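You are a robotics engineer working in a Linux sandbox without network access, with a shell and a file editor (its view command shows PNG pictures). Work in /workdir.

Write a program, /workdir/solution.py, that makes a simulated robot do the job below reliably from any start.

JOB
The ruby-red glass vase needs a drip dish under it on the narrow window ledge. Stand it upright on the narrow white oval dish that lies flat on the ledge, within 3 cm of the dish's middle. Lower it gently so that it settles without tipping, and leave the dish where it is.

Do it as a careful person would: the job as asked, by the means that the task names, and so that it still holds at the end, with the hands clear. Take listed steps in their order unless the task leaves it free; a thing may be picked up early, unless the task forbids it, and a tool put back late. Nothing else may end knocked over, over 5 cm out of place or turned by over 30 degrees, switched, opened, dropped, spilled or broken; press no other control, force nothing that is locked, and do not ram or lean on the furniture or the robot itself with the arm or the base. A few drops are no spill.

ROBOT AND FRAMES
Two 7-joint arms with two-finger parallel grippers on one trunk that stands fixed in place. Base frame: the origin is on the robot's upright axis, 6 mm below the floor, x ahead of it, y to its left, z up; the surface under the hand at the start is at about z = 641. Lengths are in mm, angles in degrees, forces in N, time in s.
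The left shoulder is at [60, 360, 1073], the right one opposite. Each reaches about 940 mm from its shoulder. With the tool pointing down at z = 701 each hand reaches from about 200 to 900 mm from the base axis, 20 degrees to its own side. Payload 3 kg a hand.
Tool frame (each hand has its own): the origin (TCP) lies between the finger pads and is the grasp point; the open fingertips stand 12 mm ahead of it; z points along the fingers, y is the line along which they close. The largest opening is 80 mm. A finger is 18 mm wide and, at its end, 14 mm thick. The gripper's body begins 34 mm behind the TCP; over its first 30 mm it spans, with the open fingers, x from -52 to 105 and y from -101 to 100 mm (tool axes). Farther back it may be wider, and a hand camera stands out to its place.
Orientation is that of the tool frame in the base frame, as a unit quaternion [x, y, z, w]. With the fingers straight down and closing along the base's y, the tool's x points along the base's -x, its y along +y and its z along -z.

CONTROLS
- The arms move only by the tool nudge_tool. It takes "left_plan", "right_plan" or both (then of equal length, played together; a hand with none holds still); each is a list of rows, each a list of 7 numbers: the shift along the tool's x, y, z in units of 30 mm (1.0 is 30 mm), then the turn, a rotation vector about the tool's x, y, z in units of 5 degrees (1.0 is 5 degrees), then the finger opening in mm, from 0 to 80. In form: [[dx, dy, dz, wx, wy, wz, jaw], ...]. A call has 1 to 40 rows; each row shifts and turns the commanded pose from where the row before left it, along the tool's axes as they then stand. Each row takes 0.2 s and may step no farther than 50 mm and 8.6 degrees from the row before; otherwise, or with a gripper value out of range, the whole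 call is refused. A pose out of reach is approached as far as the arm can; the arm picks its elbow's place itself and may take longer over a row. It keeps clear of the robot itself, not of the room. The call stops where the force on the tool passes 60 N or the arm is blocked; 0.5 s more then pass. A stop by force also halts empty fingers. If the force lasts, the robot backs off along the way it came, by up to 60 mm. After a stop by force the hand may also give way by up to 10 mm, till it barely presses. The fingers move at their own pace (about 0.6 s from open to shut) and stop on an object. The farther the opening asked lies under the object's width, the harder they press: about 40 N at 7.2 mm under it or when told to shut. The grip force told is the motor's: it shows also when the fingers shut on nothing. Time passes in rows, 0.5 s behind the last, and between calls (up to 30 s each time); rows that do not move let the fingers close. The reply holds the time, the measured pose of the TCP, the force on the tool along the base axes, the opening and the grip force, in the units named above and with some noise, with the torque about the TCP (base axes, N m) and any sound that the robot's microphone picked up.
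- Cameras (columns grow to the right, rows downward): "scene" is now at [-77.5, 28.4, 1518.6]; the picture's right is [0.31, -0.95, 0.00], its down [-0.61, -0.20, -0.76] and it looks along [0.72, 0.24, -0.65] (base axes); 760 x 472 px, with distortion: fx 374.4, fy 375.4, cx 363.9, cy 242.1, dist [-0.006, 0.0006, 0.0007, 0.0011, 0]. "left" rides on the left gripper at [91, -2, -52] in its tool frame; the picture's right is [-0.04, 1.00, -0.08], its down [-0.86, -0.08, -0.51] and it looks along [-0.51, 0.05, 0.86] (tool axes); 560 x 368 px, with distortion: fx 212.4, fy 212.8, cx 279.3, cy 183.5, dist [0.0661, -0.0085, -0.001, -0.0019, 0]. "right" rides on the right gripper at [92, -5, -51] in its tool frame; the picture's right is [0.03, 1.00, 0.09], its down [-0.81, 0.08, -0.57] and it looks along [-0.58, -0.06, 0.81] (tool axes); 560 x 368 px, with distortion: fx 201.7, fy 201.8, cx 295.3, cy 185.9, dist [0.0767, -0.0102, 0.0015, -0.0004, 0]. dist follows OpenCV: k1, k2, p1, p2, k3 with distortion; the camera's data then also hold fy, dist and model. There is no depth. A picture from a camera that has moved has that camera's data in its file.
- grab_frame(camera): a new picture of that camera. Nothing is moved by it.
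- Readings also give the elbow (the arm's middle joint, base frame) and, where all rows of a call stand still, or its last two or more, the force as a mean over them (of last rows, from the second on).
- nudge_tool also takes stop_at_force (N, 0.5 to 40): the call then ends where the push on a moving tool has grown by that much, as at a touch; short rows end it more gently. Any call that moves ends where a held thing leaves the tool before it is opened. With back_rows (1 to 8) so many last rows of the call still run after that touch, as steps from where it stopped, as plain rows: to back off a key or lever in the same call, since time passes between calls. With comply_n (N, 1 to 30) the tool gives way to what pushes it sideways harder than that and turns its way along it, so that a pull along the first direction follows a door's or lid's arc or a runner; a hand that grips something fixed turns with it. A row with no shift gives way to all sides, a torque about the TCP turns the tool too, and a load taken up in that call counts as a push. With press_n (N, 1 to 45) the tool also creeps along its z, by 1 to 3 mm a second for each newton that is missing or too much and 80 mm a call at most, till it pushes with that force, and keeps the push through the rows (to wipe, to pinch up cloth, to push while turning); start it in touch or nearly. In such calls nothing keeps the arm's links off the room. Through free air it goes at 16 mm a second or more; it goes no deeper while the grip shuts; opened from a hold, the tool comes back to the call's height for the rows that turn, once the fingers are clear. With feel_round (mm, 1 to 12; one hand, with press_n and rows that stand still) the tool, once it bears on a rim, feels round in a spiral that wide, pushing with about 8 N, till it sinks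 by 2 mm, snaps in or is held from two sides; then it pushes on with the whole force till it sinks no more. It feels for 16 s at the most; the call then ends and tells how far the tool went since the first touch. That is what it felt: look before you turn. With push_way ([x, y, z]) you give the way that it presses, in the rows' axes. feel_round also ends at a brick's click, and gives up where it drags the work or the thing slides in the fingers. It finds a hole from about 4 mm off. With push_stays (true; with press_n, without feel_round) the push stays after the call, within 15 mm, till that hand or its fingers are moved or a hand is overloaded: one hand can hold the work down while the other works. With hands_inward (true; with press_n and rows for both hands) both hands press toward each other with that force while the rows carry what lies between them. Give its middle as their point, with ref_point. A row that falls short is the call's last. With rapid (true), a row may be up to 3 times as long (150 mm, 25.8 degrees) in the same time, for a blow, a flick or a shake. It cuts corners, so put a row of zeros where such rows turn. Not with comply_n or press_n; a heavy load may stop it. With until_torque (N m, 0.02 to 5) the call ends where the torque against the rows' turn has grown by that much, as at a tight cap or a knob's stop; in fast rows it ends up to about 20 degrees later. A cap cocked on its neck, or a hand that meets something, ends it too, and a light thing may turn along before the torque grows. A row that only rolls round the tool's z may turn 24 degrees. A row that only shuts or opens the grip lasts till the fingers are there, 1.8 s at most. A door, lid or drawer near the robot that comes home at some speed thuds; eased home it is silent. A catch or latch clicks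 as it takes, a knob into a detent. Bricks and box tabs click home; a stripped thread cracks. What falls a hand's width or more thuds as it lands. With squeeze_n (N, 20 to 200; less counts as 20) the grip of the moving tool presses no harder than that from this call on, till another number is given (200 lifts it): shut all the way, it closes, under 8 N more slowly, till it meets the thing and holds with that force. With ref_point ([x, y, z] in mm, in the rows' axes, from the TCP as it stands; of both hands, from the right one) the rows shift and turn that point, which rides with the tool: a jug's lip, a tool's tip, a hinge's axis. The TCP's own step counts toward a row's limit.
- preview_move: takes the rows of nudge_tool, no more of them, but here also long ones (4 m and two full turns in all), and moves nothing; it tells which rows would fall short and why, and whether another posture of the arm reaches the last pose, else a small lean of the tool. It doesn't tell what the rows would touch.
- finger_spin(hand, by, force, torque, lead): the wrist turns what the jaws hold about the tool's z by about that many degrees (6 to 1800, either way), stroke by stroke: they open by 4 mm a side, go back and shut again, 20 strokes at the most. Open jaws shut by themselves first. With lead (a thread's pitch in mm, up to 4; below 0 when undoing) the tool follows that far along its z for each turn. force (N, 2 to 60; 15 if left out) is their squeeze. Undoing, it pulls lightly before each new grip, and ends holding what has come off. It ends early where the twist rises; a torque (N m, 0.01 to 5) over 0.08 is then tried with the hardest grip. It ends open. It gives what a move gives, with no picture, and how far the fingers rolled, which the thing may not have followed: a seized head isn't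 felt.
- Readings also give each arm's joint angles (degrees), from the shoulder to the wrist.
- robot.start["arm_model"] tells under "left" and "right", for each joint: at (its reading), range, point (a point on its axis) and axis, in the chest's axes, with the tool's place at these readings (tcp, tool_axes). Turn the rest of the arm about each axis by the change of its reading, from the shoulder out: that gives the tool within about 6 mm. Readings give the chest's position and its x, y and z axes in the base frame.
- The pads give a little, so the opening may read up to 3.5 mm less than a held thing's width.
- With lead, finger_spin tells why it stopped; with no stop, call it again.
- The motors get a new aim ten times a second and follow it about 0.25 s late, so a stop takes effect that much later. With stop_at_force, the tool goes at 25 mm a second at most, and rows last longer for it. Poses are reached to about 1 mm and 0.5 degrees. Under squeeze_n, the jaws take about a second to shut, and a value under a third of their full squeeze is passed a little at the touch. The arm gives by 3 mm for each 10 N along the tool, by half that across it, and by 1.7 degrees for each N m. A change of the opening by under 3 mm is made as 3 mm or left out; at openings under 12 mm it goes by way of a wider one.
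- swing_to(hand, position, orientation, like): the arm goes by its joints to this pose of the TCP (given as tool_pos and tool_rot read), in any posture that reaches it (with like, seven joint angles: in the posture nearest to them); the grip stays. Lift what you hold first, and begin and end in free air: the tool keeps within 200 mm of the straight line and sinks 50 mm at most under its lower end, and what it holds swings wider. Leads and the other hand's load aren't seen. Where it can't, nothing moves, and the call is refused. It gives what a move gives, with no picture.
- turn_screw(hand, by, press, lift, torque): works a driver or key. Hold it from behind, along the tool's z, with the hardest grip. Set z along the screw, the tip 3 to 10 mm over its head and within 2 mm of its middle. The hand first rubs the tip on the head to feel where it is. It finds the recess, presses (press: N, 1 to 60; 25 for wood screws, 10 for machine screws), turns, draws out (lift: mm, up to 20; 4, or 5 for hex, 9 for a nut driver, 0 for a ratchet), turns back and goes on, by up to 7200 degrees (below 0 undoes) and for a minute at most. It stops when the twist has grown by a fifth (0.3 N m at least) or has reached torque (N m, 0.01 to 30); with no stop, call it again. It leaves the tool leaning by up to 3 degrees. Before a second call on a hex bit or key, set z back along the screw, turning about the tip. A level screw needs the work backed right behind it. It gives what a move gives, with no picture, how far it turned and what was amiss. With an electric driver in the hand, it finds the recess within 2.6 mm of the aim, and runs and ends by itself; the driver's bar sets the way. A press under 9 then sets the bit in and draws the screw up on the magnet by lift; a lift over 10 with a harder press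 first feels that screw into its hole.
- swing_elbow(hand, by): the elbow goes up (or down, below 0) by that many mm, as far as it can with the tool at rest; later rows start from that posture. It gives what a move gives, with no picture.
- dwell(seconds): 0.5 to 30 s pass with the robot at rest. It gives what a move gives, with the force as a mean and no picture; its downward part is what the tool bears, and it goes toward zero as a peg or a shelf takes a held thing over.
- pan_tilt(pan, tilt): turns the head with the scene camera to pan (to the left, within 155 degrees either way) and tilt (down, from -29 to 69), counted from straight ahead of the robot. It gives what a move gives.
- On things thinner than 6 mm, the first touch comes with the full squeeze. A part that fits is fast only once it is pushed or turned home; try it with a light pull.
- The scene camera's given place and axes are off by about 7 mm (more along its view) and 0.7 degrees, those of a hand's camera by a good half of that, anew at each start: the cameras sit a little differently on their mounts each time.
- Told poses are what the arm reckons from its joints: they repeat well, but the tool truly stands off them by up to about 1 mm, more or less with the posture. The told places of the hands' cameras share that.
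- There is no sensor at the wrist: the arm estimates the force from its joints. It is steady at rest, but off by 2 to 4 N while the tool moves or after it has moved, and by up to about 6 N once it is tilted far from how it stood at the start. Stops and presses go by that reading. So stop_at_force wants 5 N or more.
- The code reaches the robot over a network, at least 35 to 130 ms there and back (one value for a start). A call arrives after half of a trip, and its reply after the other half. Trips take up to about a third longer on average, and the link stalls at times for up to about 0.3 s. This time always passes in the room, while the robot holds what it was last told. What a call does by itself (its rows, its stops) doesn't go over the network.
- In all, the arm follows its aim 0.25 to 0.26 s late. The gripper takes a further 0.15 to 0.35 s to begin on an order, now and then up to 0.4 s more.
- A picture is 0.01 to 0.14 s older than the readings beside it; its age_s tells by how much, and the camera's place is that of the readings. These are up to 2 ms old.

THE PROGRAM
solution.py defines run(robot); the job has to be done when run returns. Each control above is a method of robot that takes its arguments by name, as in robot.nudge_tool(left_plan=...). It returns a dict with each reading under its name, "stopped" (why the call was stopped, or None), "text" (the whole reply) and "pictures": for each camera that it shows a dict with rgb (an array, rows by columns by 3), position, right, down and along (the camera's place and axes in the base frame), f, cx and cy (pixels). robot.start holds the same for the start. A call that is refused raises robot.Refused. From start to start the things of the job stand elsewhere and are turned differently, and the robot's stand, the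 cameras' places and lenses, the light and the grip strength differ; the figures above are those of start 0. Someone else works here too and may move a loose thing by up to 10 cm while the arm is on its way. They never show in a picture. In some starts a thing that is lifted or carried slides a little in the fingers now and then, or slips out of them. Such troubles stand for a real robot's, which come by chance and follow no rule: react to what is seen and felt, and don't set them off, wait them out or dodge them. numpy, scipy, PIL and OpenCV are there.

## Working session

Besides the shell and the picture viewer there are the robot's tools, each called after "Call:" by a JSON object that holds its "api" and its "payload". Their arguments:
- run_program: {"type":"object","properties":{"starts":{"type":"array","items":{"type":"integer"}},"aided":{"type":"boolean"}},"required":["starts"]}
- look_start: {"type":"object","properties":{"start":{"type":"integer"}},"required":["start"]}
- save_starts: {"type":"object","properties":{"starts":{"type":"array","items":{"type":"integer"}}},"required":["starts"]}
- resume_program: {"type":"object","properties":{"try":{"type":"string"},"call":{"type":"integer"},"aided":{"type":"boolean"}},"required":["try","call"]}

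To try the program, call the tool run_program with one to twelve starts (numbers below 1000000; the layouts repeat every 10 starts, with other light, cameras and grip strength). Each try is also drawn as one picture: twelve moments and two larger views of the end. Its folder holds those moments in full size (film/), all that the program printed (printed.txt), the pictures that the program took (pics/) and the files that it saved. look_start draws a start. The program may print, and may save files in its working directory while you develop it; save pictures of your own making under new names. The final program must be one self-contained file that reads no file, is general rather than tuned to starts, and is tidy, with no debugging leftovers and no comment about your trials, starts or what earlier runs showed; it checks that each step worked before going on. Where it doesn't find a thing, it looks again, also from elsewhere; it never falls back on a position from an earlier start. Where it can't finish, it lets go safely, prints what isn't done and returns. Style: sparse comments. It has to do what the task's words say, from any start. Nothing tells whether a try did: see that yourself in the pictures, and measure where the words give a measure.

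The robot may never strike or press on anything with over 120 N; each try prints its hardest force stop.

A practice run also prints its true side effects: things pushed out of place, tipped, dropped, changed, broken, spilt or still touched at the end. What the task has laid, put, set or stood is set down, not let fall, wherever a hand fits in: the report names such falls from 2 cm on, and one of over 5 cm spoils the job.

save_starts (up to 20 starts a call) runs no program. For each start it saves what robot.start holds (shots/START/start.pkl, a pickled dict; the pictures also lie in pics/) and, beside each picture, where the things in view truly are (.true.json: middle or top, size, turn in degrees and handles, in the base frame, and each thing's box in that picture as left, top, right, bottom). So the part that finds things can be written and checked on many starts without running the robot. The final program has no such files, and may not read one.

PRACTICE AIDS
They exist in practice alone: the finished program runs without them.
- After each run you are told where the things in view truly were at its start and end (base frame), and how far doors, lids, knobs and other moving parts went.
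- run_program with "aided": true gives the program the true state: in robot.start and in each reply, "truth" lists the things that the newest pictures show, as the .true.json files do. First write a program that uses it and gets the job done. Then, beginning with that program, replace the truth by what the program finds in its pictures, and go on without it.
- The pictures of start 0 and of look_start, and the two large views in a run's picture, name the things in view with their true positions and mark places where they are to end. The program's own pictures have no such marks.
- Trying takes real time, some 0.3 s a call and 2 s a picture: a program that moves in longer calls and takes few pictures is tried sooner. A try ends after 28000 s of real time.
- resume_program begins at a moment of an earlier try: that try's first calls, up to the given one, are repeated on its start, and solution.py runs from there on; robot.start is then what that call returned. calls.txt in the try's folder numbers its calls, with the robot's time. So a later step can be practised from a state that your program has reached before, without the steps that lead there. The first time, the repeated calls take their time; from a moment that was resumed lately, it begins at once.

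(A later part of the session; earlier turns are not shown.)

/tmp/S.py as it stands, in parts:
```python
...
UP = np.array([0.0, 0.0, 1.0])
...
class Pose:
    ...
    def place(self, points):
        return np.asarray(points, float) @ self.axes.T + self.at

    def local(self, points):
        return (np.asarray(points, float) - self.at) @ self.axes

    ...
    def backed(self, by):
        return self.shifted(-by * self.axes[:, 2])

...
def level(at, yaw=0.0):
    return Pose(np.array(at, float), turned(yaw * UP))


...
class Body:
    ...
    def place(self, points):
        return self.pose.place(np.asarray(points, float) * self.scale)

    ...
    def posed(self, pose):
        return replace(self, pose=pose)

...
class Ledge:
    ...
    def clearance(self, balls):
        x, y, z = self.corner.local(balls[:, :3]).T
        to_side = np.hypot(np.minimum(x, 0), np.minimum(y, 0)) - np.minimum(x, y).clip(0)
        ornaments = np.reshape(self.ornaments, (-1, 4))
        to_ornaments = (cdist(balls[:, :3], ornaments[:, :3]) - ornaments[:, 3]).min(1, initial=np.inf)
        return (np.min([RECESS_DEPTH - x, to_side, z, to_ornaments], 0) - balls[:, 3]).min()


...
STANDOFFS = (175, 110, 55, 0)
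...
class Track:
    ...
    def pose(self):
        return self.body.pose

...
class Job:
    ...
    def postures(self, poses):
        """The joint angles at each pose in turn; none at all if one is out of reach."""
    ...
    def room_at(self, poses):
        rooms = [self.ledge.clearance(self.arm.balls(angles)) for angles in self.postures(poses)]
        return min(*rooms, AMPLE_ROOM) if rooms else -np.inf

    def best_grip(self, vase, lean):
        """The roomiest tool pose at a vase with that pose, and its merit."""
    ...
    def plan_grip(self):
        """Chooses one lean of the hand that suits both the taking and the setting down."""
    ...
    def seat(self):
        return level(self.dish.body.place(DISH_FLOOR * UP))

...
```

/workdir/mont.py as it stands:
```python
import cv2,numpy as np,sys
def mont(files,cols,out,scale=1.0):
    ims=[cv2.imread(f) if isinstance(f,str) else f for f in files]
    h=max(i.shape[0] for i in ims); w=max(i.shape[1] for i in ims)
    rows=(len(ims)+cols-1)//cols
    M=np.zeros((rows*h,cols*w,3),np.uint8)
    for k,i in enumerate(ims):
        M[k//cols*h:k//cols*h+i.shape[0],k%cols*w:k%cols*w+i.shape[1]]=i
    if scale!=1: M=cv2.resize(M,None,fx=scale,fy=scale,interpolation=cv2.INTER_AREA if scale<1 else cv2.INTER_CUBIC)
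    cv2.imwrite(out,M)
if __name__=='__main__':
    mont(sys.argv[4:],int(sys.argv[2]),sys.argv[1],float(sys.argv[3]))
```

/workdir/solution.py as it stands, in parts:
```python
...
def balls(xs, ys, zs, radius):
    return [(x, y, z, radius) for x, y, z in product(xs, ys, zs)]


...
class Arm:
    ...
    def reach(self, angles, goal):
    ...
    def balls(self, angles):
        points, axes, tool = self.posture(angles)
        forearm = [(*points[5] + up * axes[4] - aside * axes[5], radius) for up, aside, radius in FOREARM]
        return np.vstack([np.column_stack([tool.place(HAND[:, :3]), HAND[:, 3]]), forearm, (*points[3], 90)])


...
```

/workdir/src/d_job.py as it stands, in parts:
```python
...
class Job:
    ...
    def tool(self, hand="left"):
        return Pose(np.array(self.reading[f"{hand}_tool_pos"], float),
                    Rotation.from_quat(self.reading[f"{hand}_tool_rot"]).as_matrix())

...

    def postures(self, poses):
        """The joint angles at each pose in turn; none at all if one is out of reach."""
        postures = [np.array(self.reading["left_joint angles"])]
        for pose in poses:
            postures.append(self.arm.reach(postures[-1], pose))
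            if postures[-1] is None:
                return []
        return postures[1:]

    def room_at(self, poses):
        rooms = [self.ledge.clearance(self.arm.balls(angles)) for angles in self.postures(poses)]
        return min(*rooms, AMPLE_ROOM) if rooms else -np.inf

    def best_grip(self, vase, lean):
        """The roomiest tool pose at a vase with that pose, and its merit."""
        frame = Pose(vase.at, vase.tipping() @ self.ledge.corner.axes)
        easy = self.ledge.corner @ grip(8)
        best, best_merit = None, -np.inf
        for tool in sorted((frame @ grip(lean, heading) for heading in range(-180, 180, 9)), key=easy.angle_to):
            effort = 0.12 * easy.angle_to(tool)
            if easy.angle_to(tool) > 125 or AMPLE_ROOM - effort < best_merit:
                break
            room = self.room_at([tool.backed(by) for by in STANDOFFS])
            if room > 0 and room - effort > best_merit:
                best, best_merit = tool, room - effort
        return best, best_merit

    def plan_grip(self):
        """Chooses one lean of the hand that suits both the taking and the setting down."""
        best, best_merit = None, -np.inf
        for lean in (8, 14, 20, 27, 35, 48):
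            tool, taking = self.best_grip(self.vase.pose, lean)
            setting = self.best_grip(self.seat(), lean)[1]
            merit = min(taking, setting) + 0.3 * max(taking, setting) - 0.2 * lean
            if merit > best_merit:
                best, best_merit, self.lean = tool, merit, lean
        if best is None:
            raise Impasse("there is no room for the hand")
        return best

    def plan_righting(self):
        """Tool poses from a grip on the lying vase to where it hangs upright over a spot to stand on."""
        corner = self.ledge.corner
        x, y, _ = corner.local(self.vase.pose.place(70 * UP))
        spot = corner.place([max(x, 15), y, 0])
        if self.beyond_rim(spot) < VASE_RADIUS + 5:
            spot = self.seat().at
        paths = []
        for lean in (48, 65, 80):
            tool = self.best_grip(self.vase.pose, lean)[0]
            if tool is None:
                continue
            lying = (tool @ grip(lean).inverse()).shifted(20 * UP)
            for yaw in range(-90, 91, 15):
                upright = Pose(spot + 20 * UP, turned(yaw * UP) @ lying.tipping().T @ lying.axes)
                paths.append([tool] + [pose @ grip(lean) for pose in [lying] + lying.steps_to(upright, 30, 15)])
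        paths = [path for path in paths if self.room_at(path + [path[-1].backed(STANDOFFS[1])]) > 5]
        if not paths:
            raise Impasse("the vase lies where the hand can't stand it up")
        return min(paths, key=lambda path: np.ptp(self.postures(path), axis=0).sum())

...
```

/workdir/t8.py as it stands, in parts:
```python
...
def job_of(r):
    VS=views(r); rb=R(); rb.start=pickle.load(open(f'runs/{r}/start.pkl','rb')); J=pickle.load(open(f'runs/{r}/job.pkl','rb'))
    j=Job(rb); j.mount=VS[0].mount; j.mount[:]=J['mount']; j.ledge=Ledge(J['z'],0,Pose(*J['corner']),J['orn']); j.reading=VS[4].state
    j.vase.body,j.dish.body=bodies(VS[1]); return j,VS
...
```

View /tmp/m.png

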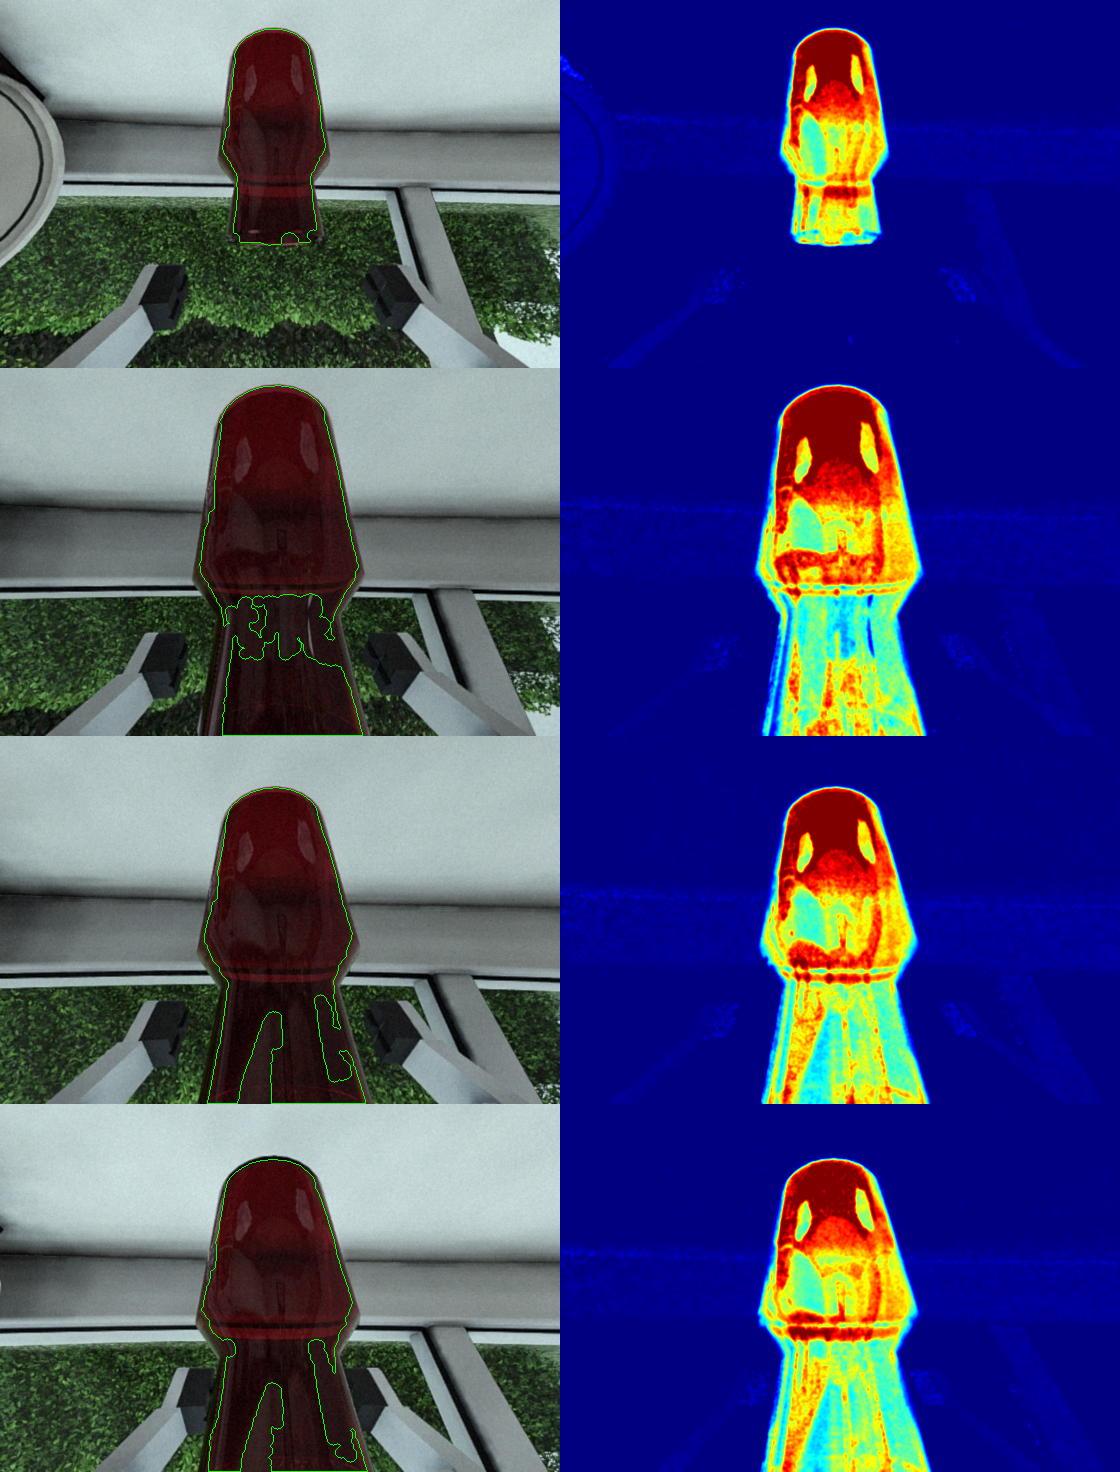

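```bash
cd /workdir && ls runs/*/log.pkl | wc -l; ls -d runs/*/log.pkl | sed 's/runs.//;s/.log.pkl//' | tr '\n' ' '; nproc; cat debug_tail.py; cat > t31.py <<'E'
from t8 import *
from multiprocessing import Pool
def one(s):
    out=[]
    j,VS=job_of(f'005_start{s}'); a=j.vase.body; c=j.ledge.corner; p0=c.local(a.pose.at); st=dict(VS[0].state)
    out.append(f'{s} vase {p0} dish {c.local(j.dish.pose.at)}')
    for x in (124,115,105,95,80):
        row=[]
        for dy in (60,30,0,-30,-60):
            j.reading=dict(st)
            p=c.place([x,p0[1]+dy,0]); j.vase.body=a.posed(level(p))
            if np.hypot(x-p0[0],dy)>105: row.append('        .        '); continue
            gap=j.ledge.clearance(np.array([(*p+h*UP,38) for h in (45,80)]))
            if gap<0: row.append('        x        '); continue
            try:
                t=j.plan_grip(); r=j.room_at([t.backed(b) for b in STANDOFFS]); s0=j.best_grip(j.seat(),j.lean)[0]; r0=j.room_at([s0.backed(b) for b in STANDOFFS])
                j.reading['left_joint angles']=j.postures([t.backed(b) for b in STANDOFFS])[-1]
                s1=j.best_grip(j.seat(),j.lean)[0]; r1=j.room_at([s1.backed(b) for b in STANDOFFS]) if s1 else -9
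                row.append('L%2d r%2d d%2d -> %2d'%(j.lean,r,r0,r1))
            except Setback: row.append('       NONE      ')
        out.append(f'   {x:4d} '+' | '.join(row))
    return '\n'.join(out)
if __name__=='__main__':
    with Pool(4) as P: print('\n'.join(P.map(one,range(10))))
E
OMP_NUM_THREADS=1 timeout 560 python3 t31.py
```

```text
66
002_start0 002_start3 003_start0 003_start1 003_start2 003_start3 003_start4 003_start5 003_start6 003_start7 003_start8 003_start9 004_start20 004_start21 004_start22 004_start23 004_start24 004_start25 004_start26 004_start27 004_start28 004_start29 005_start30 005_start31 005_start32 005_start33 005_start34 005_start35 005_start36 005_start37 005_start38 005_start39 006_start20 006_start30 006_start35 006_start41 006_start49 006_start7 007_start50 007_start51 007_start52 007_start53 007_start54 007_start55 007_start56 007_start57 007_start58 007_start59 008_start50 008_start51 008_start53 008_start56 008_start57 008_start58 008_start59 009_start50 009_start51 009_start53 009_start55 009_start57 009_start58 009_start59 010_start50 010_start53 010_start56 010_start57 2


import pickle as _pk, sys as _sys, traceback as _tb
class _Spy:
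    def __init__(s, r): s.r=r; s.start=r.start; s.Refused=r.Refused; s.log=[]; s.lines=[]; s.last=r.start; s.job=None
    def where(s):
        f=_sys._getframe(2); n=[]
        while f:
            if isinstance(f.f_locals.get('self'),Job): s.job=f.f_locals['self']; n.append(f.f_code.co_name)
            f=f.f_back
        return '/'.join(x for x in n[::-1] if x not in('persevere','attempt','push','move','look'))
    def state(s):
        j=s.job
        if not j: return
        f=lambda p:None if p is None else (np.round(p.at,1).tolist(),round(float(p.tilt),1))
        t=f'      est vase {f(j.vase.body.pose)} dish {f(j.dish.body.pose)} held {f(j.hold and j.tool()@j.hold)} lean {j.lean} z {j.ledge.height:.1f}'
        if t!=getattr(s,'prev',None): s.lines.append(t); s.prev=t
    def nudge_tool(s, **k):
        w=s.where(); s.state(); r=s.last=s.r.nudge_tool(**k)
        s.lines.append(f"{r['t']} {w} {r['left_tool_pos']} F{r['left_wrist_force']} gap {r['left_finger_gap']} {r['left_gripper_force']} q{np.round(r['left_joint angles']).astype(int).tolist()} {r['stopped']}")
        return r
    def grab_frame(s, camera):
        w=s.where(); s.state(); r=s.r.grab_frame(camera=camera)
        s.log.append(dict(tag=w,cam=camera,pic=r['pictures'][camera],truth=r.get('truth'),state={k:v for k,v in s.last.items() if k not in('pictures','truth')}))
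        s.lines.append(f'  #{len(s.log)-1} look {w} '+str([(o['name'][:4],o['centre'],o['tilt'],o['foot_top_z'][0]) for o in r.get('truth') or [] if o['name'] in('ruby vase','sandwich dish')]))
        return r
    def __getattr__(s,n): return getattr(s.r,n)
_run=run
def run(robot):
    spy=_Spy(robot)
    try: _run(spy)
    except Exception: print(_tb.format_exc()[-900:])
    finally:
        spy.state(); j=spy.job
        _pk.dump(spy.log,open('log.pkl','wb')); open('log.txt','w').write('\n'.join(spy.lines)+'\n'); _pk.dump(robot.start,open('start.pkl','wb'))
        c=j.ledge.corner
        _pk.dump(dict(mount=j.mount,z=j.ledge.height,corner=c and (c.at,c.axes),orn=j.ledge.ornaments),open('job.pkl','wb'))multiprocessing.pool.RemoteTraceback: 
"""
Traceback (most recent call last):
  File "/workdir/t31.py", line 5, in one
    j,VS=job_of(f'005_start{s}'); a=j.vase.body; c=j.ledge.corner; p0=c.local(a.pose.at); st=dict(VS[0].state)
         ~~~~~~^^^^^^^^^^^^^^^^^
  File "/workdir/t8.py", line 4, in job_of
    VS=views(r); rb=R(); rb.start=pickle.load(open(f'runs/{r}/start.pkl','rb')); J=pickle.load(open(f'runs/{r}/job.pkl','rb'))
  File "/workdir/lib.py", line 10, in views
    L=pickle.load(open(f'runs/{run}/log.pkl','rb')); m=np.zeros(6); out=[]
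                  ~~~~^^^^^^^^^^^^^^^^^^^^^^^^^^^^
FileNotFoundError: [Errno 2] No such file or directory: 'runs/005_start1/log.pkl'
"""

The above exception was the direct cause of the following exception:

Traceback (most recent call last):
  File "/workdir/t31.py", line 24, in <module>
    with Pool(4) as P: print('\n'.join(P.map(one,range(10))))
                                       ~~~~~^^^^^^^^^^^^^^^
FileNotFoundError: [Errno 2] No such file or directory: 'runs/005_start1/log.pkl'
```

```bash
cd /workdir && sed -i 's/range(10))))/range(30,40))))/; s/Pool(4)/Pool(2)/' t31.py && OMP_NUM_THREADS=1 timeout 570 python3 t31.py
```

```text
30 vase [  80.25 -425.9     2.9 ] dish [  66.25 -219.09    3.06]
    124 L35 r28 d28 ->  1 | L35 r28 d28 -> -9 | L35 r28 d28 -> -9 | L35 r28 d28 -> -9 | L35 r28 d28 -> -9
    115 L27 r27 d28 -> 28 | L27 r27 d28 -> 28 | L27 r27 d28 -> 28 | L27 r27 d28 -> 28 | L27 r27 d28 -> 28
    105 L20 r28 d28 -> 28 | L20 r28 d28 -> 28 | L20 r28 d28 -> 28 | L20 r28 d28 -> 28 | L20 r28 d28 -> 28
     95 L14 r28 d28 -> 28 | L14 r28 d28 -> 28 | L14 r28 d28 -> 28 | L14 r28 d28 -> 28 | L14 r28 d28 -> 28
     80 L 8 r28 d28 -> 28 | L 8 r28 d28 -> 28 | L 8 r28 d28 -> 28 | L 8 r28 d28 -> 28 | L 8 r28 d28 -> 28
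31 vase [  16.26 -585.01    1.41] dish [  85.12 -144.58    1.58]
    124         .         |         .         |         .         |         .         |         .        
    115         .         | L35 r26 d28 -> 17 | L35 r14 d28 -> 28 |         x         |         .        
    105         .         | L20 r25 d28 -> 28 | L35 r22 d28 -> 28 |         x         |         .        
     95 L14 r28 d28 -> 28 | L14 r28 d28 -> 28 | L14 r23 d28 -> 28 |         x         |         x        
     80 L 8 r28 d28 -> 28 | L 8 r28 d28 -> 28 | L 8 r28 d28 -> 28 |         x         |         x        
32 vase [  66.4  -405.11    1.62] dish [  81.29 -139.46    1.79]
    124 L35 r28 d28 -> -9 | L35 r28 d28 -> -9 | L35 r28 d28 -> -9 | L35 r28 d28 -> -9 | L35 r28 d28 -> -9
    115 L35 r28 d28 -> -9 | L35 r28 d28 -> -9 | L35 r28 d28 -> -9 | L35 r28 d28 -> -9 | L35 r28 d28 -> -9
    105 L20 r28 d28 -> 27 | L20 r28 d28 -> 27 | L20 r28 d28 -> 27 | L20 r28 d28 -> 27 | L20 r28 d28 -> 27
     95 L14 r28 d28 -> 28 | L14 r28 d28 -> 28 | L14 r28 d28 -> 28 | L14 r28 d28 -> 28 | L14 r28 d28 -> 28
     80 L 8 r28 d28 -> 28 | L 8 r28 d28 -> 28 | L 8 r28 d28 -> 28 | L 8 r28 d28 -> 28 | L 8 r28 d28 -> 28
33 vase [  41.31 -363.43    2.14] dish [  47.71 -165.96    2.3 ]
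    124 L35 r28 d28 ->  3 | L35 r28 d28 ->  3 | L35 r28 d28 ->  3 | L35 r28 d28 ->  3 | L35 r28 d28 ->  3
    115 L27 r27 d28 -> 28 | L27 r27 d28 -> 28 | L27 r27 d28 -> 28 | L27 r27 d28 -> 28 | L27 r27 d28 -> 28
    105 L20 r28 d28 -> 28 | L20 r28 d28 -> 28 | L20 r28 d28 -> 28 | L20 r28 d28 -> 28 | L20 r28 d28 -> 28
     95 L14 r28 d28 -> 28 | L14 r28 d28 -> 28 | L14 r28 d28 -> 28 | L14 r28 d28 -> 28 | L14 r28 d28 -> 28
     80 L 8 r28 d28 -> 28 | L 8 r28 d28 -> 28 | L 8 r28 d28 -> 28 | L 8 r28 d28 -> 28 | L 8 r28 d28 -> 28
34 vase [  99.84 -492.64    1.57] dish [  80.48 -229.76    1.74]
    124 L35 r28 d28 -> 28 | L35 r28 d28 -> 28 | L35 r28 d28 -> 27 | L35 r28 d28 -> 27 | L35 r22 d28 -> 27
    115 L27 r27 d28 -> 28 | L27 r27 d28 -> 28 | L27 r27 d28 -> 28 | L27 r27 d28 -> 28 | L35 r28 d28 -> 27
    105 L20 r28 d28 -> 28 | L20 r28 d28 -> 28 | L20 r28 d28 -> 28 | L20 r28 d28 -> 28 | L20 r25 d28 -> 28
     95 L14 r28 d28 -> 28 | L14 r28 d28 -> 28 | L14 r28 d28 -> 28 | L14 r28 d28 -> 28 | L14 r28 d28 -> 28
     80 L 8 r28 d28 -> 28 | L 8 r28 d28 -> 28 | L 8 r28 d28 -> 28 | L 8 r28 d28 -> 28 | L 8 r28 d28 -> 28
35 vase [ 110.52 -549.59    1.48] dish [ 62.46 -98.15   1.65]
    124 L35 r28 d24 -> -9 | L35 r24 d24 -> -9 | L35 r15 d24 -> -9 | L48 r 8 d28 -> -9 |         x        
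    115 L35 r28 d24 -> -9 | L35 r28 d24 -> -9 | L35 r22 d24 -> -9 | L14 r 6 d18 -> 24 |         x        
    105 L35 r28 d24 -> -9 | L35 r28 d24 -> -9 | L35 r24 d24 -> -9 | L 8 r 9 d20 -> 20 |         x        
     95 L 8 r25 d20 -> 20 | L 8 r25 d20 -> 20 | L 8 r22 d20 -> 20 | L 8 r11 d20 -> 20 |         x        
     80 L 8 r28 d20 -> 20 | L 8 r28 d20 -> 20 | L 8 r19 d20 -> 20 | L 8 r 9 d20 -> 20 | L 8 r 8 d20 -> 20
36 vase [  48.08 -426.22    1.1 ] dish [  34.49 -192.17    1.27]
    124 L35 r22 d28 -> 28 | L35 r28 d28 -> 16 | L35 r28 d28 -> 16 | L35 r28 d28 -> 16 | L35 r28 d28 -> 16
    115 L27 r27 d28 -> 10 | L27 r27 d28 -> 10 | L27 r27 d28 -> 10 | L27 r27 d28 ->  1 | L27 r27 d28 ->  1
    105 L20 r28 d28 -> 28 | L20 r28 d28 -> 28 | L20 r28 d28 -> 28 | L20 r28 d28 -> 28 | L20 r28 d28 -> 28
     95 L14 r28 d28 -> 28 | L14 r28 d28 -> 28 | L14 r28 d28 -> 28 | L14 r28 d28 -> 28 | L14 r28 d28 -> 28
     80 L 8 r28 d28 -> 28 | L 8 r28 d28 -> 28 | L 8 r28 d28 -> 28 | L 8 r28 d28 -> 28 | L 8 r28 d28 -> 28
37 vase [  23.54 -452.05    1.77] dish [  43.54 -127.64    1.94]
    124         .         | L35 r28 d28 -> 28 | L35 r28 d28 -> 28 | L35 r28 d28 -> 28 |         .        
    115         .         | L27 r28 d28 -> 28 | L27 r27 d28 -> 28 | L27 r27 d28 -> 28 |         .        
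    105 L20 r28 d27 -> 27 | L20 r28 d27 -> 27 | L20 r28 d27 -> 27 | L20 r28 d27 -> 27 | L27 r28 d28 -> 28
     95 L 8 r25 d28 -> 28 | L 8 r25 d28 -> 28 | L 8 r25 d28 -> 28 | L14 r28 d28 -> 28 | L20 r28 d27 -> 27
     80 L 8 r28 d28 -> 28 | L 8 r28 d28 -> 28 | L 8 r28 d28 -> 28 | L 8 r28 d28 -> 28 | L14 r28 d28 -> 28
38 vase [   4.03 -469.09    2.17] dish [  54.29 -171.58    2.  ]
    124         .         |         .         |         .         |         .         |         .        
    115         .         |         .         |         .         |         .         |         .        
    105         .         |         .         | L20 r28 d28 -> 28 |         .         |         .        
     95         .         | L14 r28 d28 -> 28 | L14 r28 d28 -> 28 | L14 r28 d28 -> 28 |         .        
     80 L 8 r28 d28 -> 28 | L 8 r28 d28 -> 28 | L 8 r28 d28 -> 28 | L 8 r28 d28 -> 28 | L 8 r28 d28 -> 28
39 vase [ 112.83 -568.04    1.75] dish [  65.98 -355.44    1.92]
    124 L35 r28 d28 -> 28 | L35 r22 d28 -> 28 | L35 r15 d28 -> 28 |        NONE       |         x        
    115 L27 r27 d28 -> 28 | L35 r28 d28 -> 28 | L27 r17 d28 -> 28 |         x         |         x        
    105 L20 r28 d28 -> 28 | L20 r25 d28 -> 28 | L20 r20 d28 -> 28 |         x         |         x        
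     95 L14 r28 d28 -> 28 | L14 r27 d28 -> 28 | L20 r22 d28 -> 28 | L48 r11 d28 -> 28 |         x        
     80 L 8 r28 d28 -> 28 | L 8 r28 d28 -> 28 | L 8 r18 d28 -> 28 | L48 r16 d28 -> 28 |         x        
```

```bash
cd /workdir && cp solution.py /tmp/solution_v12.py && cp -r src /tmp/src_v12 && python3 - <<'E'
p='src/d_job.py'; s=open(p).read()
def rep(a,b):
    global s
    assert s.count(a)==1,a; s=s.replace(a,b)
rep('''    def postures(self, poses):
        """The joint angles at each pose in turn; none at all if one is out of reach."""
        postures = [np.array(self.reading["left_joint angles"])]
''','''    def postures(self, poses, start=None):
        """The joint angles at each pose in turn; none at all if one is out of reach."""
        postures = [np.array(self.reading["left_joint angles"]) if start is None else start]
''')
rep('''    def room_at(self, poses):
        rooms = [self.ledge.clearance(self.arm.balls(angles)) for angles in self.postures(poses)]
''','''    def room_at(self, poses, start=None):
        rooms = [self.ledge.clearance(self.arm.balls(angles)) for angles in self.postures(poses, start)]
''')
rep('def best_grip(self, vase, lean):','def best_grip(self, vase, lean, start=None):')
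rep('room = self.room_at([tool.backed(by) for by in STANDOFFS])','room = self.room_at([tool.backed(by) for by in STANDOFFS], start)')
rep('''            setting = self.best_grip(self.seat(), lean)[1]
''','''            if tool is None:
                continue
            holding = self.postures([tool.backed(by) for by in STANDOFFS])[-1]
            setting = self.best_grip(self.seat(), lean, holding)[1]
''')
open(p,'w').write(s)
E
OMP_NUM_THREADS=1 timeout 570 python3 t31.py
```

```text
30 vase [  80.25 -425.9     2.9 ] dish [  66.25 -219.09    3.06]
    124 L27 r18 d28 -> 28 | L27 r18 d28 -> 28 | L27 r18 d28 -> 28 | L27 r18 d28 -> 28 | L27 r18 d28 -> 28
    115 L27 r27 d28 -> 28 | L27 r27 d28 -> 28 | L27 r27 d28 -> 28 | L27 r27 d28 -> 28 | L27 r27 d28 -> 28
    105 L20 r28 d28 -> 28 | L20 r28 d28 -> 28 | L20 r28 d28 -> 28 | L20 r28 d28 -> 28 | L20 r28 d28 -> 28
     95 L14 r28 d28 -> 28 | L14 r28 d28 -> 28 | L14 r28 d28 -> 28 | L14 r28 d28 -> 28 | L14 r28 d28 -> 28
     80 L 8 r28 d28 -> 28 | L 8 r28 d28 -> 28 | L 8 r28 d28 -> 28 | L 8 r28 d28 -> 28 | L 8 r28 d28 -> 28
31 vase [  16.26 -585.01    1.41] dish [  85.12 -144.58    1.58]
    124         .         |         .         |         .         |         .         |         .        
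    115         .         | L27 r23 d27 -> 28 | L35 r14 d28 -> 28 |         x         |         .        
    105         .         | L20 r25 d28 -> 28 | L35 r22 d28 -> 28 |         x         |         .        
     95 L14 r28 d28 -> 28 | L14 r28 d28 -> 28 | L14 r23 d28 -> 28 |         x         |         x        
     80 L 8 r28 d28 -> 28 | L 8 r28 d28 -> 28 | L 8 r28 d28 -> 28 |         x         |         x        
32 vase [  66.4  -405.11    1.62] dish [  81.29 -139.46    1.79]
    124 L27 r18 d25 -> 15 | L27 r18 d25 -> 15 | L27 r18 d25 -> 28 | L27 r18 d25 -> 28 | L27 r18 d25 -> 28
    115 L20 r19 d28 -> 28 | L20 r19 d28 -> 28 | L20 r19 d28 -> 28 | L20 r19 d28 -> 28 | L27 r27 d25 -> 28
    105 L20 r28 d28 -> 27 | L20 r28 d28 -> 27 | L20 r28 d28 -> 27 | L20 r28 d28 -> 27 | L20 r28 d28 -> 27
     95 L14 r28 d28 -> 28 | L14 r28 d28 -> 28 | L14 r28 d28 -> 28 | L14 r28 d28 -> 28 | L14 r28 d28 -> 28
     80 L 8 r28 d28 -> 28 | L 8 r28 d28 -> 28 | L 8 r28 d28 -> 28 | L 8 r28 d28 -> 28 | L 8 r28 d28 -> 28
33 vase [  41.31 -363.43    2.14] dish [  47.71 -165.96    2.3 ]
    124 L48 r28 d28 -> 28 | L48 r28 d28 -> 28 | L48 r28 d28 -> 28 | L48 r28 d28 -> 28 | L27 r18 d28 -> 28
    115 L27 r27 d28 -> 28 | L27 r27 d28 -> 28 | L27 r27 d28 -> 28 | L27 r27 d28 -> 28 | L27 r27 d28 -> 28
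    105 L20 r28 d28 -> 28 | L20 r28 d28 -> 28 | L20 r28 d28 -> 28 | L20 r28 d28 -> 28 | L20 r28 d28 -> 28
     95 L14 r28 d28 -> 28 | L14 r28 d28 -> 28 | L14 r28 d28 -> 28 | L14 r28 d28 -> 28 | L14 r28 d28 -> 28
     80 L 8 r28 d28 -> 28 | L 8 r28 d28 -> 28 | L 8 r28 d28 -> 28 | L 8 r28 d28 -> 28 | L 8 r28 d28 -> 28
34 vase [  99.84 -492.64    1.57] dish [  80.48 -229.76    1.74]
    124 L35 r28 d28 -> 28 | L35 r28 d28 -> 28 | L35 r28 d28 -> 27 | L35 r28 d28 -> 27 | L35 r22 d28 -> 27
    115 L27 r27 d28 -> 28 | L27 r27 d28 -> 28 | L27 r27 d28 -> 28 | L27 r27 d28 -> 28 | L35 r28 d28 -> 27
    105 L20 r28 d28 -> 28 | L20 r28 d28 -> 28 | L20 r28 d28 -> 28 | L20 r28 d28 -> 28 | L20 r25 d28 -> 28
     95 L14 r28 d28 -> 28 | L14 r28 d28 -> 28 | L14 r28 d28 -> 28 | L14 r28 d28 -> 28 | L14 r28 d28 -> 28
     80 L 8 r28 d28 -> 28 | L 8 r28 d28 -> 28 | L 8 r28 d28 -> 28 | L 8 r28 d28 -> 28 | L 8 r28 d28 -> 28
35 vase [ 110.52 -549.59    1.48] dish [ 62.46 -98.15   1.65]
    124 L20 r10 d14 -> 24 | L20 r10 d14 -> 23 | L27 r14 d 6 -> 25 | L20 r 3 d14 -> 28 |         x        
    115 L20 r19 d14 -> 23 | L20 r19 d14 -> 23 | L27 r20 d 6 -> 28 | L14 r 6 d18 -> 24 |         x        
    105 L14 r22 d18 -> 24 | L14 r22 d18 -> 24 | L14 r18 d18 -> 24 | L 8 r 9 d20 -> 20 |         x        
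     95 L14 r28 d18 -> 24 | L14 r28 d18 -> 24 | L20 r22 d14 -> 28 | L 8 r11 d20 -> 20 |         x        
     80 L14 r28 d18 -> 24 | L14 r28 d18 -> 24 | L 8 r19 d20 -> 20 | L 8 r 9 d20 -> 20 | L 8 r 8 d20 -> 20
36 vase [  48.08 -426.22    1.1 ] dish [  34.49 -192.17    1.27]
    124 L48 r28 d28 -> 28 | L48 r28 d28 -> 28 | L48 r28 d28 -> 28 | L48 r28 d28 -> 28 | L48 r22 d28 -> 28
    115 L20 r19 d28 -> 28 | L20 r19 d28 -> 28 | L20 r19 d28 -> 28 | L20 r19 d28 -> 28 | L20 r19 d28 -> 28
    105 L20 r28 d28 -> 28 | L20 r28 d28 -> 28 | L20 r28 d28 -> 28 | L20 r28 d28 -> 28 | L20 r28 d28 -> 28
     95 L14 r28 d28 -> 28 | L14 r28 d28 -> 28 | L14 r28 d28 -> 28 | L14 r28 d28 -> 28 | L14 r28 d28 -> 28
     80 L 8 r28 d28 -> 28 | L 8 r28 d28 -> 28 | L 8 r28 d28 -> 28 | L 8 r28 d28 -> 28 | L 8 r28 d28 -> 28
37 vase [  23.54 -452.05    1.77] dish [  43.54 -127.64    1.94]
    124         .         | L35 r28 d28 -> 28 | L35 r28 d28 -> 28 | L35 r28 d28 -> 28 |         .        
    115         .         | L27 r28 d28 -> 28 | L27 r27 d28 -> 28 | L27 r27 d28 -> 28 |         .        
    105 L20 r28 d27 -> 27 | L20 r28 d27 -> 27 | L20 r28 d27 -> 27 | L20 r28 d27 -> 27 | L27 r28 d28 -> 28
     95 L 8 r25 d28 -> 28 | L 8 r25 d28 -> 28 | L 8 r25 d28 -> 28 | L14 r28 d28 -> 28 | L20 r28 d27 -> 27
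     80 L 8 r28 d28 -> 28 | L 8 r28 d28 -> 28 | L 8 r28 d28 -> 28 | L 8 r28 d28 -> 28 | L14 r28 d28 -> 28
38 vase [   4.03 -469.09    2.17] dish [  54.29 -171.58    2.  ]
    124         .         |         .         |         .         |         .         |         .        
    115         .         |         .         |         .         |         .         |         .        
    105         .         |         .         | L20 r28 d28 -> 28 |         .         |         .        
     95         .         | L14 r28 d28 -> 28 | L14 r28 d28 -> 28 | L14 r28 d28 -> 28 |         .        
     80 L 8 r28 d28 -> 28 | L 8 r28 d28 -> 28 | L 8 r28 d28 -> 28 | L 8 r28 d28 -> 28 | L 8 r28 d28 -> 28
39 vase [ 112.83 -568.04    1.75] dish [  65.98 -355.44    1.92]
    124 L35 r28 d28 -> 28 | L35 r22 d28 -> 28 | L35 r15 d28 -> 28 |        NONE       |         x        
    115 L27 r27 d28 -> 28 | L35 r28 d28 -> 28 | L27 r17 d28 -> 28 |         x         |         x        
    105 L20 r28 d28 -> 28 | L20 r25 d28 -> 28 | L20 r20 d28 -> 28 |         x         |         x        
     95 L14 r28 d28 -> 28 | L14 r27 d28 -> 28 | L20 r22 d28 -> 28 | L48 r11 d28 -> 28 |         x        
     80 L 8 r28 d28 -> 28 | L 8 r28 d28 -> 28 | L 8 r18 d28 -> 28 | L48 r16 d28 -> 28 |         x        
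```

```bash
cd /workdir && cat > t32.py <<'E'
from lib import *
from PIL import Image
def masks(rgb):
    rgb=np.asarray(rgb,np.float32)
    rgb=cv2.GaussianBlur(rgb/np.percentile(rgb,92,axis=(0,1)).clip(1).astype(np.float32),(0,0),0.6); r,g,b=np.moveaxis(rgb,-1,0)
    q=cv2.GaussianBlur((r-g)/(r+g+0.1),(0,0),0.8)
    brown=cv2.GaussianBlur((g-b)/(r+g+0.1),(0,0),0.8)
    out=[]
    for m in (q>0.3,(q>0.3)|((q>0.2)&(brown<0.025))):
        m=ndimage.binary_opening(m).astype(np.uint8)
        m=cv2.morphologyEx(m,cv2.MORPH_CLOSE,cv2.getStructuringElement(cv2.MORPH_ELLIPSE,(11,11)))
        B=ndimage.label(ndimage.binary_fill_holes(m))[0]; B[np.bincount(B.ravel())[B]<300]=0; out.append(B)
    return out,q,brown
if __name__=='__main__':
    res=[]
    for f in sorted(glob.glob('runs/01[12]_*/pics/*_left.png')+glob.glob('runs/00[345]_*/pics/*_left.png')):
        (A,B),q,br=masks(Image.open(f).convert('RGB'))
        pts=cv2.findNonZero((A>0).astype(np.uint8)); H=np.zeros(A.shape,np.uint8)
        if pts is not None: cv2.fillConvexPoly(H,cv2.convexHull(pts),1); H=cv2.dilate(H,np.ones((9,9),np.uint8))
        res.append((((B>0)&(H==0)).sum()/max((A>0).sum(),300),len(np.unique(A))-1,len(np.unique(B))-1,f))
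    pickle.dump(res,open('/tmp/res32.pkl','wb'))
    res.sort(reverse=True); print(len(res)); [print(r) for r in res[:16]]
    print('more blobs',sum(r[2]>r[1] for r in res),'fewer',sum(r[2]<r[1] for r in res))
    ims=[]
    for r in res[:12]:
        rgb=np.array(Image.open(r[3]).convert('RGB')); (A,B),_,_=masks(rgb); im=rgb[...,::-1].copy()
        for M,c in ((B,(255,255,0)),(A,(0,255,0))): cv2.drawContours(im,cv2.findContours((M>0).astype(np.uint8),cv2.RETR_LIST,cv2.CHAIN_APPROX_NONE)[0],-1,c,1)
        ims.append(im)
    cv2.imwrite('/tmp/m.png',np.vstack([np.hstack(ims[i:i+3]) for i in range(0,12,3)]))
E
OMP_NUM_THREADS=1 timeout 570 python3 t32.py
```

```text
1135
(np.float64(8.13), 0, 2, 'runs/012_start117/pics/000_left.png')
(np.float64(3.9627906976744187), 1, 6, 'runs/003_start2/pics/054_left.png')
(np.float64(3.4059191530317614), 1, 4, 'runs/003_start2/pics/005_left.png')
(np.float64(3.05266106442577), 1, 4, 'runs/012_start110/pics/006_left.png')
(np.float64(2.825952170062002), 1, 4, 'runs/012_start110/pics/011_left.png')
(np.float64(2.540508149568552), 1, 4, 'runs/003_start2/pics/000_left.png')
(np.float64(2.513657325292657), 1, 5, 'runs/012_start117/pics/011_left.png')
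(np.float64(2.1946282600233555), 1, 4, 'runs/012_start110/pics/014_left.png')
(np.float64(1.6252692031586504), 1, 4, 'runs/012_start117/pics/013_left.png')
(np.float64(1.3066666666666666), 0, 1, 'runs/004_start29/pics/000_left.png')
(np.float64(1.1604066647839593), 1, 4, 'runs/012_start117/pics/006_left.png')
(np.float64(1.1154216094902212), 1, 4, 'runs/004_start29/pics/010_left.png')
(np.float64(1.0803665844201622), 1, 4, 'runs/005_start31/pics/011_left.png')
(np.float64(0.90355871886121), 1, 4, 'runs/005_start31/pics/013_left.png')
(np.float64(0.9017123287671233), 1, 4, 'runs/004_start28/pics/010_left.png')
(np.float64(0.8900907187718073), 1, 4, 'runs/011_start105/pics/011_left.png')
more blobs 141 fewer 10
```

View /tmp/m.png

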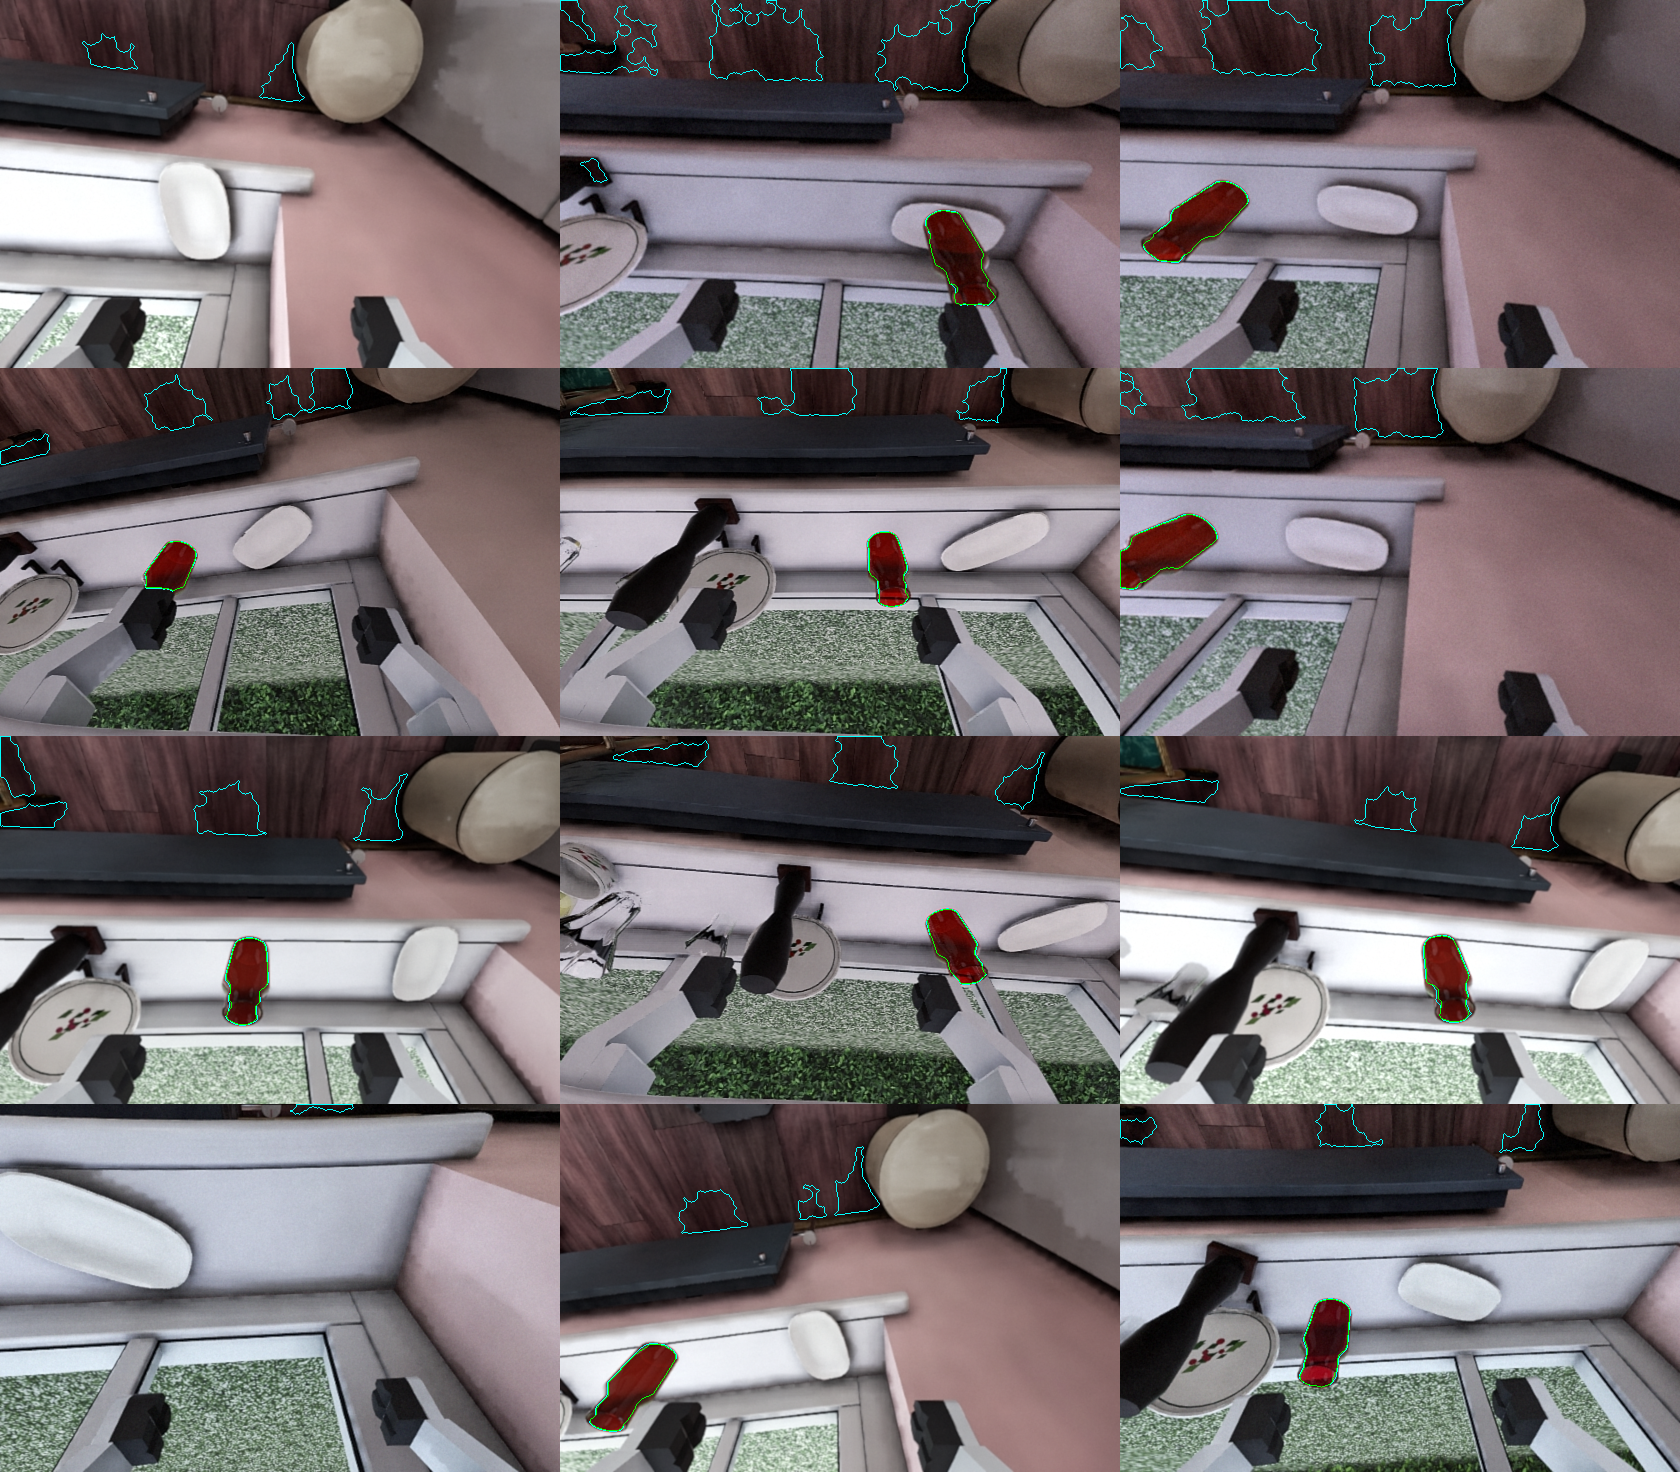

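```bash
cd /workdir && sed -i 's/(q>0.3)|((q>0.2)&(brown<0.025))/ndimage.binary_propagation(ndimage.binary_opening(q>0.4),mask=ndimage.binary_opening(q>0.22))|(q>0.3)/' t32.py && OMP_NUM_THREADS=1 timeout 570 python3 t32.py
```

```text
1135
(np.float64(0.35394190871369297), 2, 3, 'runs/005_start34/pics/013_left.png')
(np.float64(0.2832571889277076), 2, 3, 'runs/012_start116/pics/010_left.png')
(np.float64(0.191673894189072), 1, 2, 'runs/012_start116/pics/099_left.png')
(np.float64(0.16882574174676138), 2, 2, 'runs/005_start39/pics/013_left.png')
(np.float64(0.1339668914776211), 1, 2, 'runs/004_start26/pics/011_left.png')
(np.float64(0.12292077812235692), 1, 2, 'runs/012_start112/pics/012_left.png')
(np.float64(0.11690405804891159), 1, 2, 'runs/012_start116/pics/079_left.png')
(np.float64(0.0994383878427486), 1, 2, 'runs/005_start32/pics/012_left.png')
(np.float64(0.07688364941055868), 2, 3, 'runs/011_start104/pics/014_left.png')
(np.float64(0.07122370936902486), 1, 1, 'runs/012_start104/pics/021_left.png')
(np.float64(0.07032590051457976), 2, 2, 'runs/005_start36/pics/014_left.png')
(np.float64(0.06032345649864243), 1, 2, 'runs/011_start101/pics/040_left.png')
(np.float64(0.05489878542510122), 3, 3, 'runs/011_start101/pics/038_left.png')
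(np.float64(0.045549509279953354), 1, 1, 'runs/012_start104/pics/067_left.png')
(np.float64(0.04365904365904366), 1, 1, 'runs/005_start34/pics/019_left.png')
(np.float64(0.037513897356812397), 1, 1, 'runs/003_start1/pics/023_left.png')
more blobs 16 fewer 12
```

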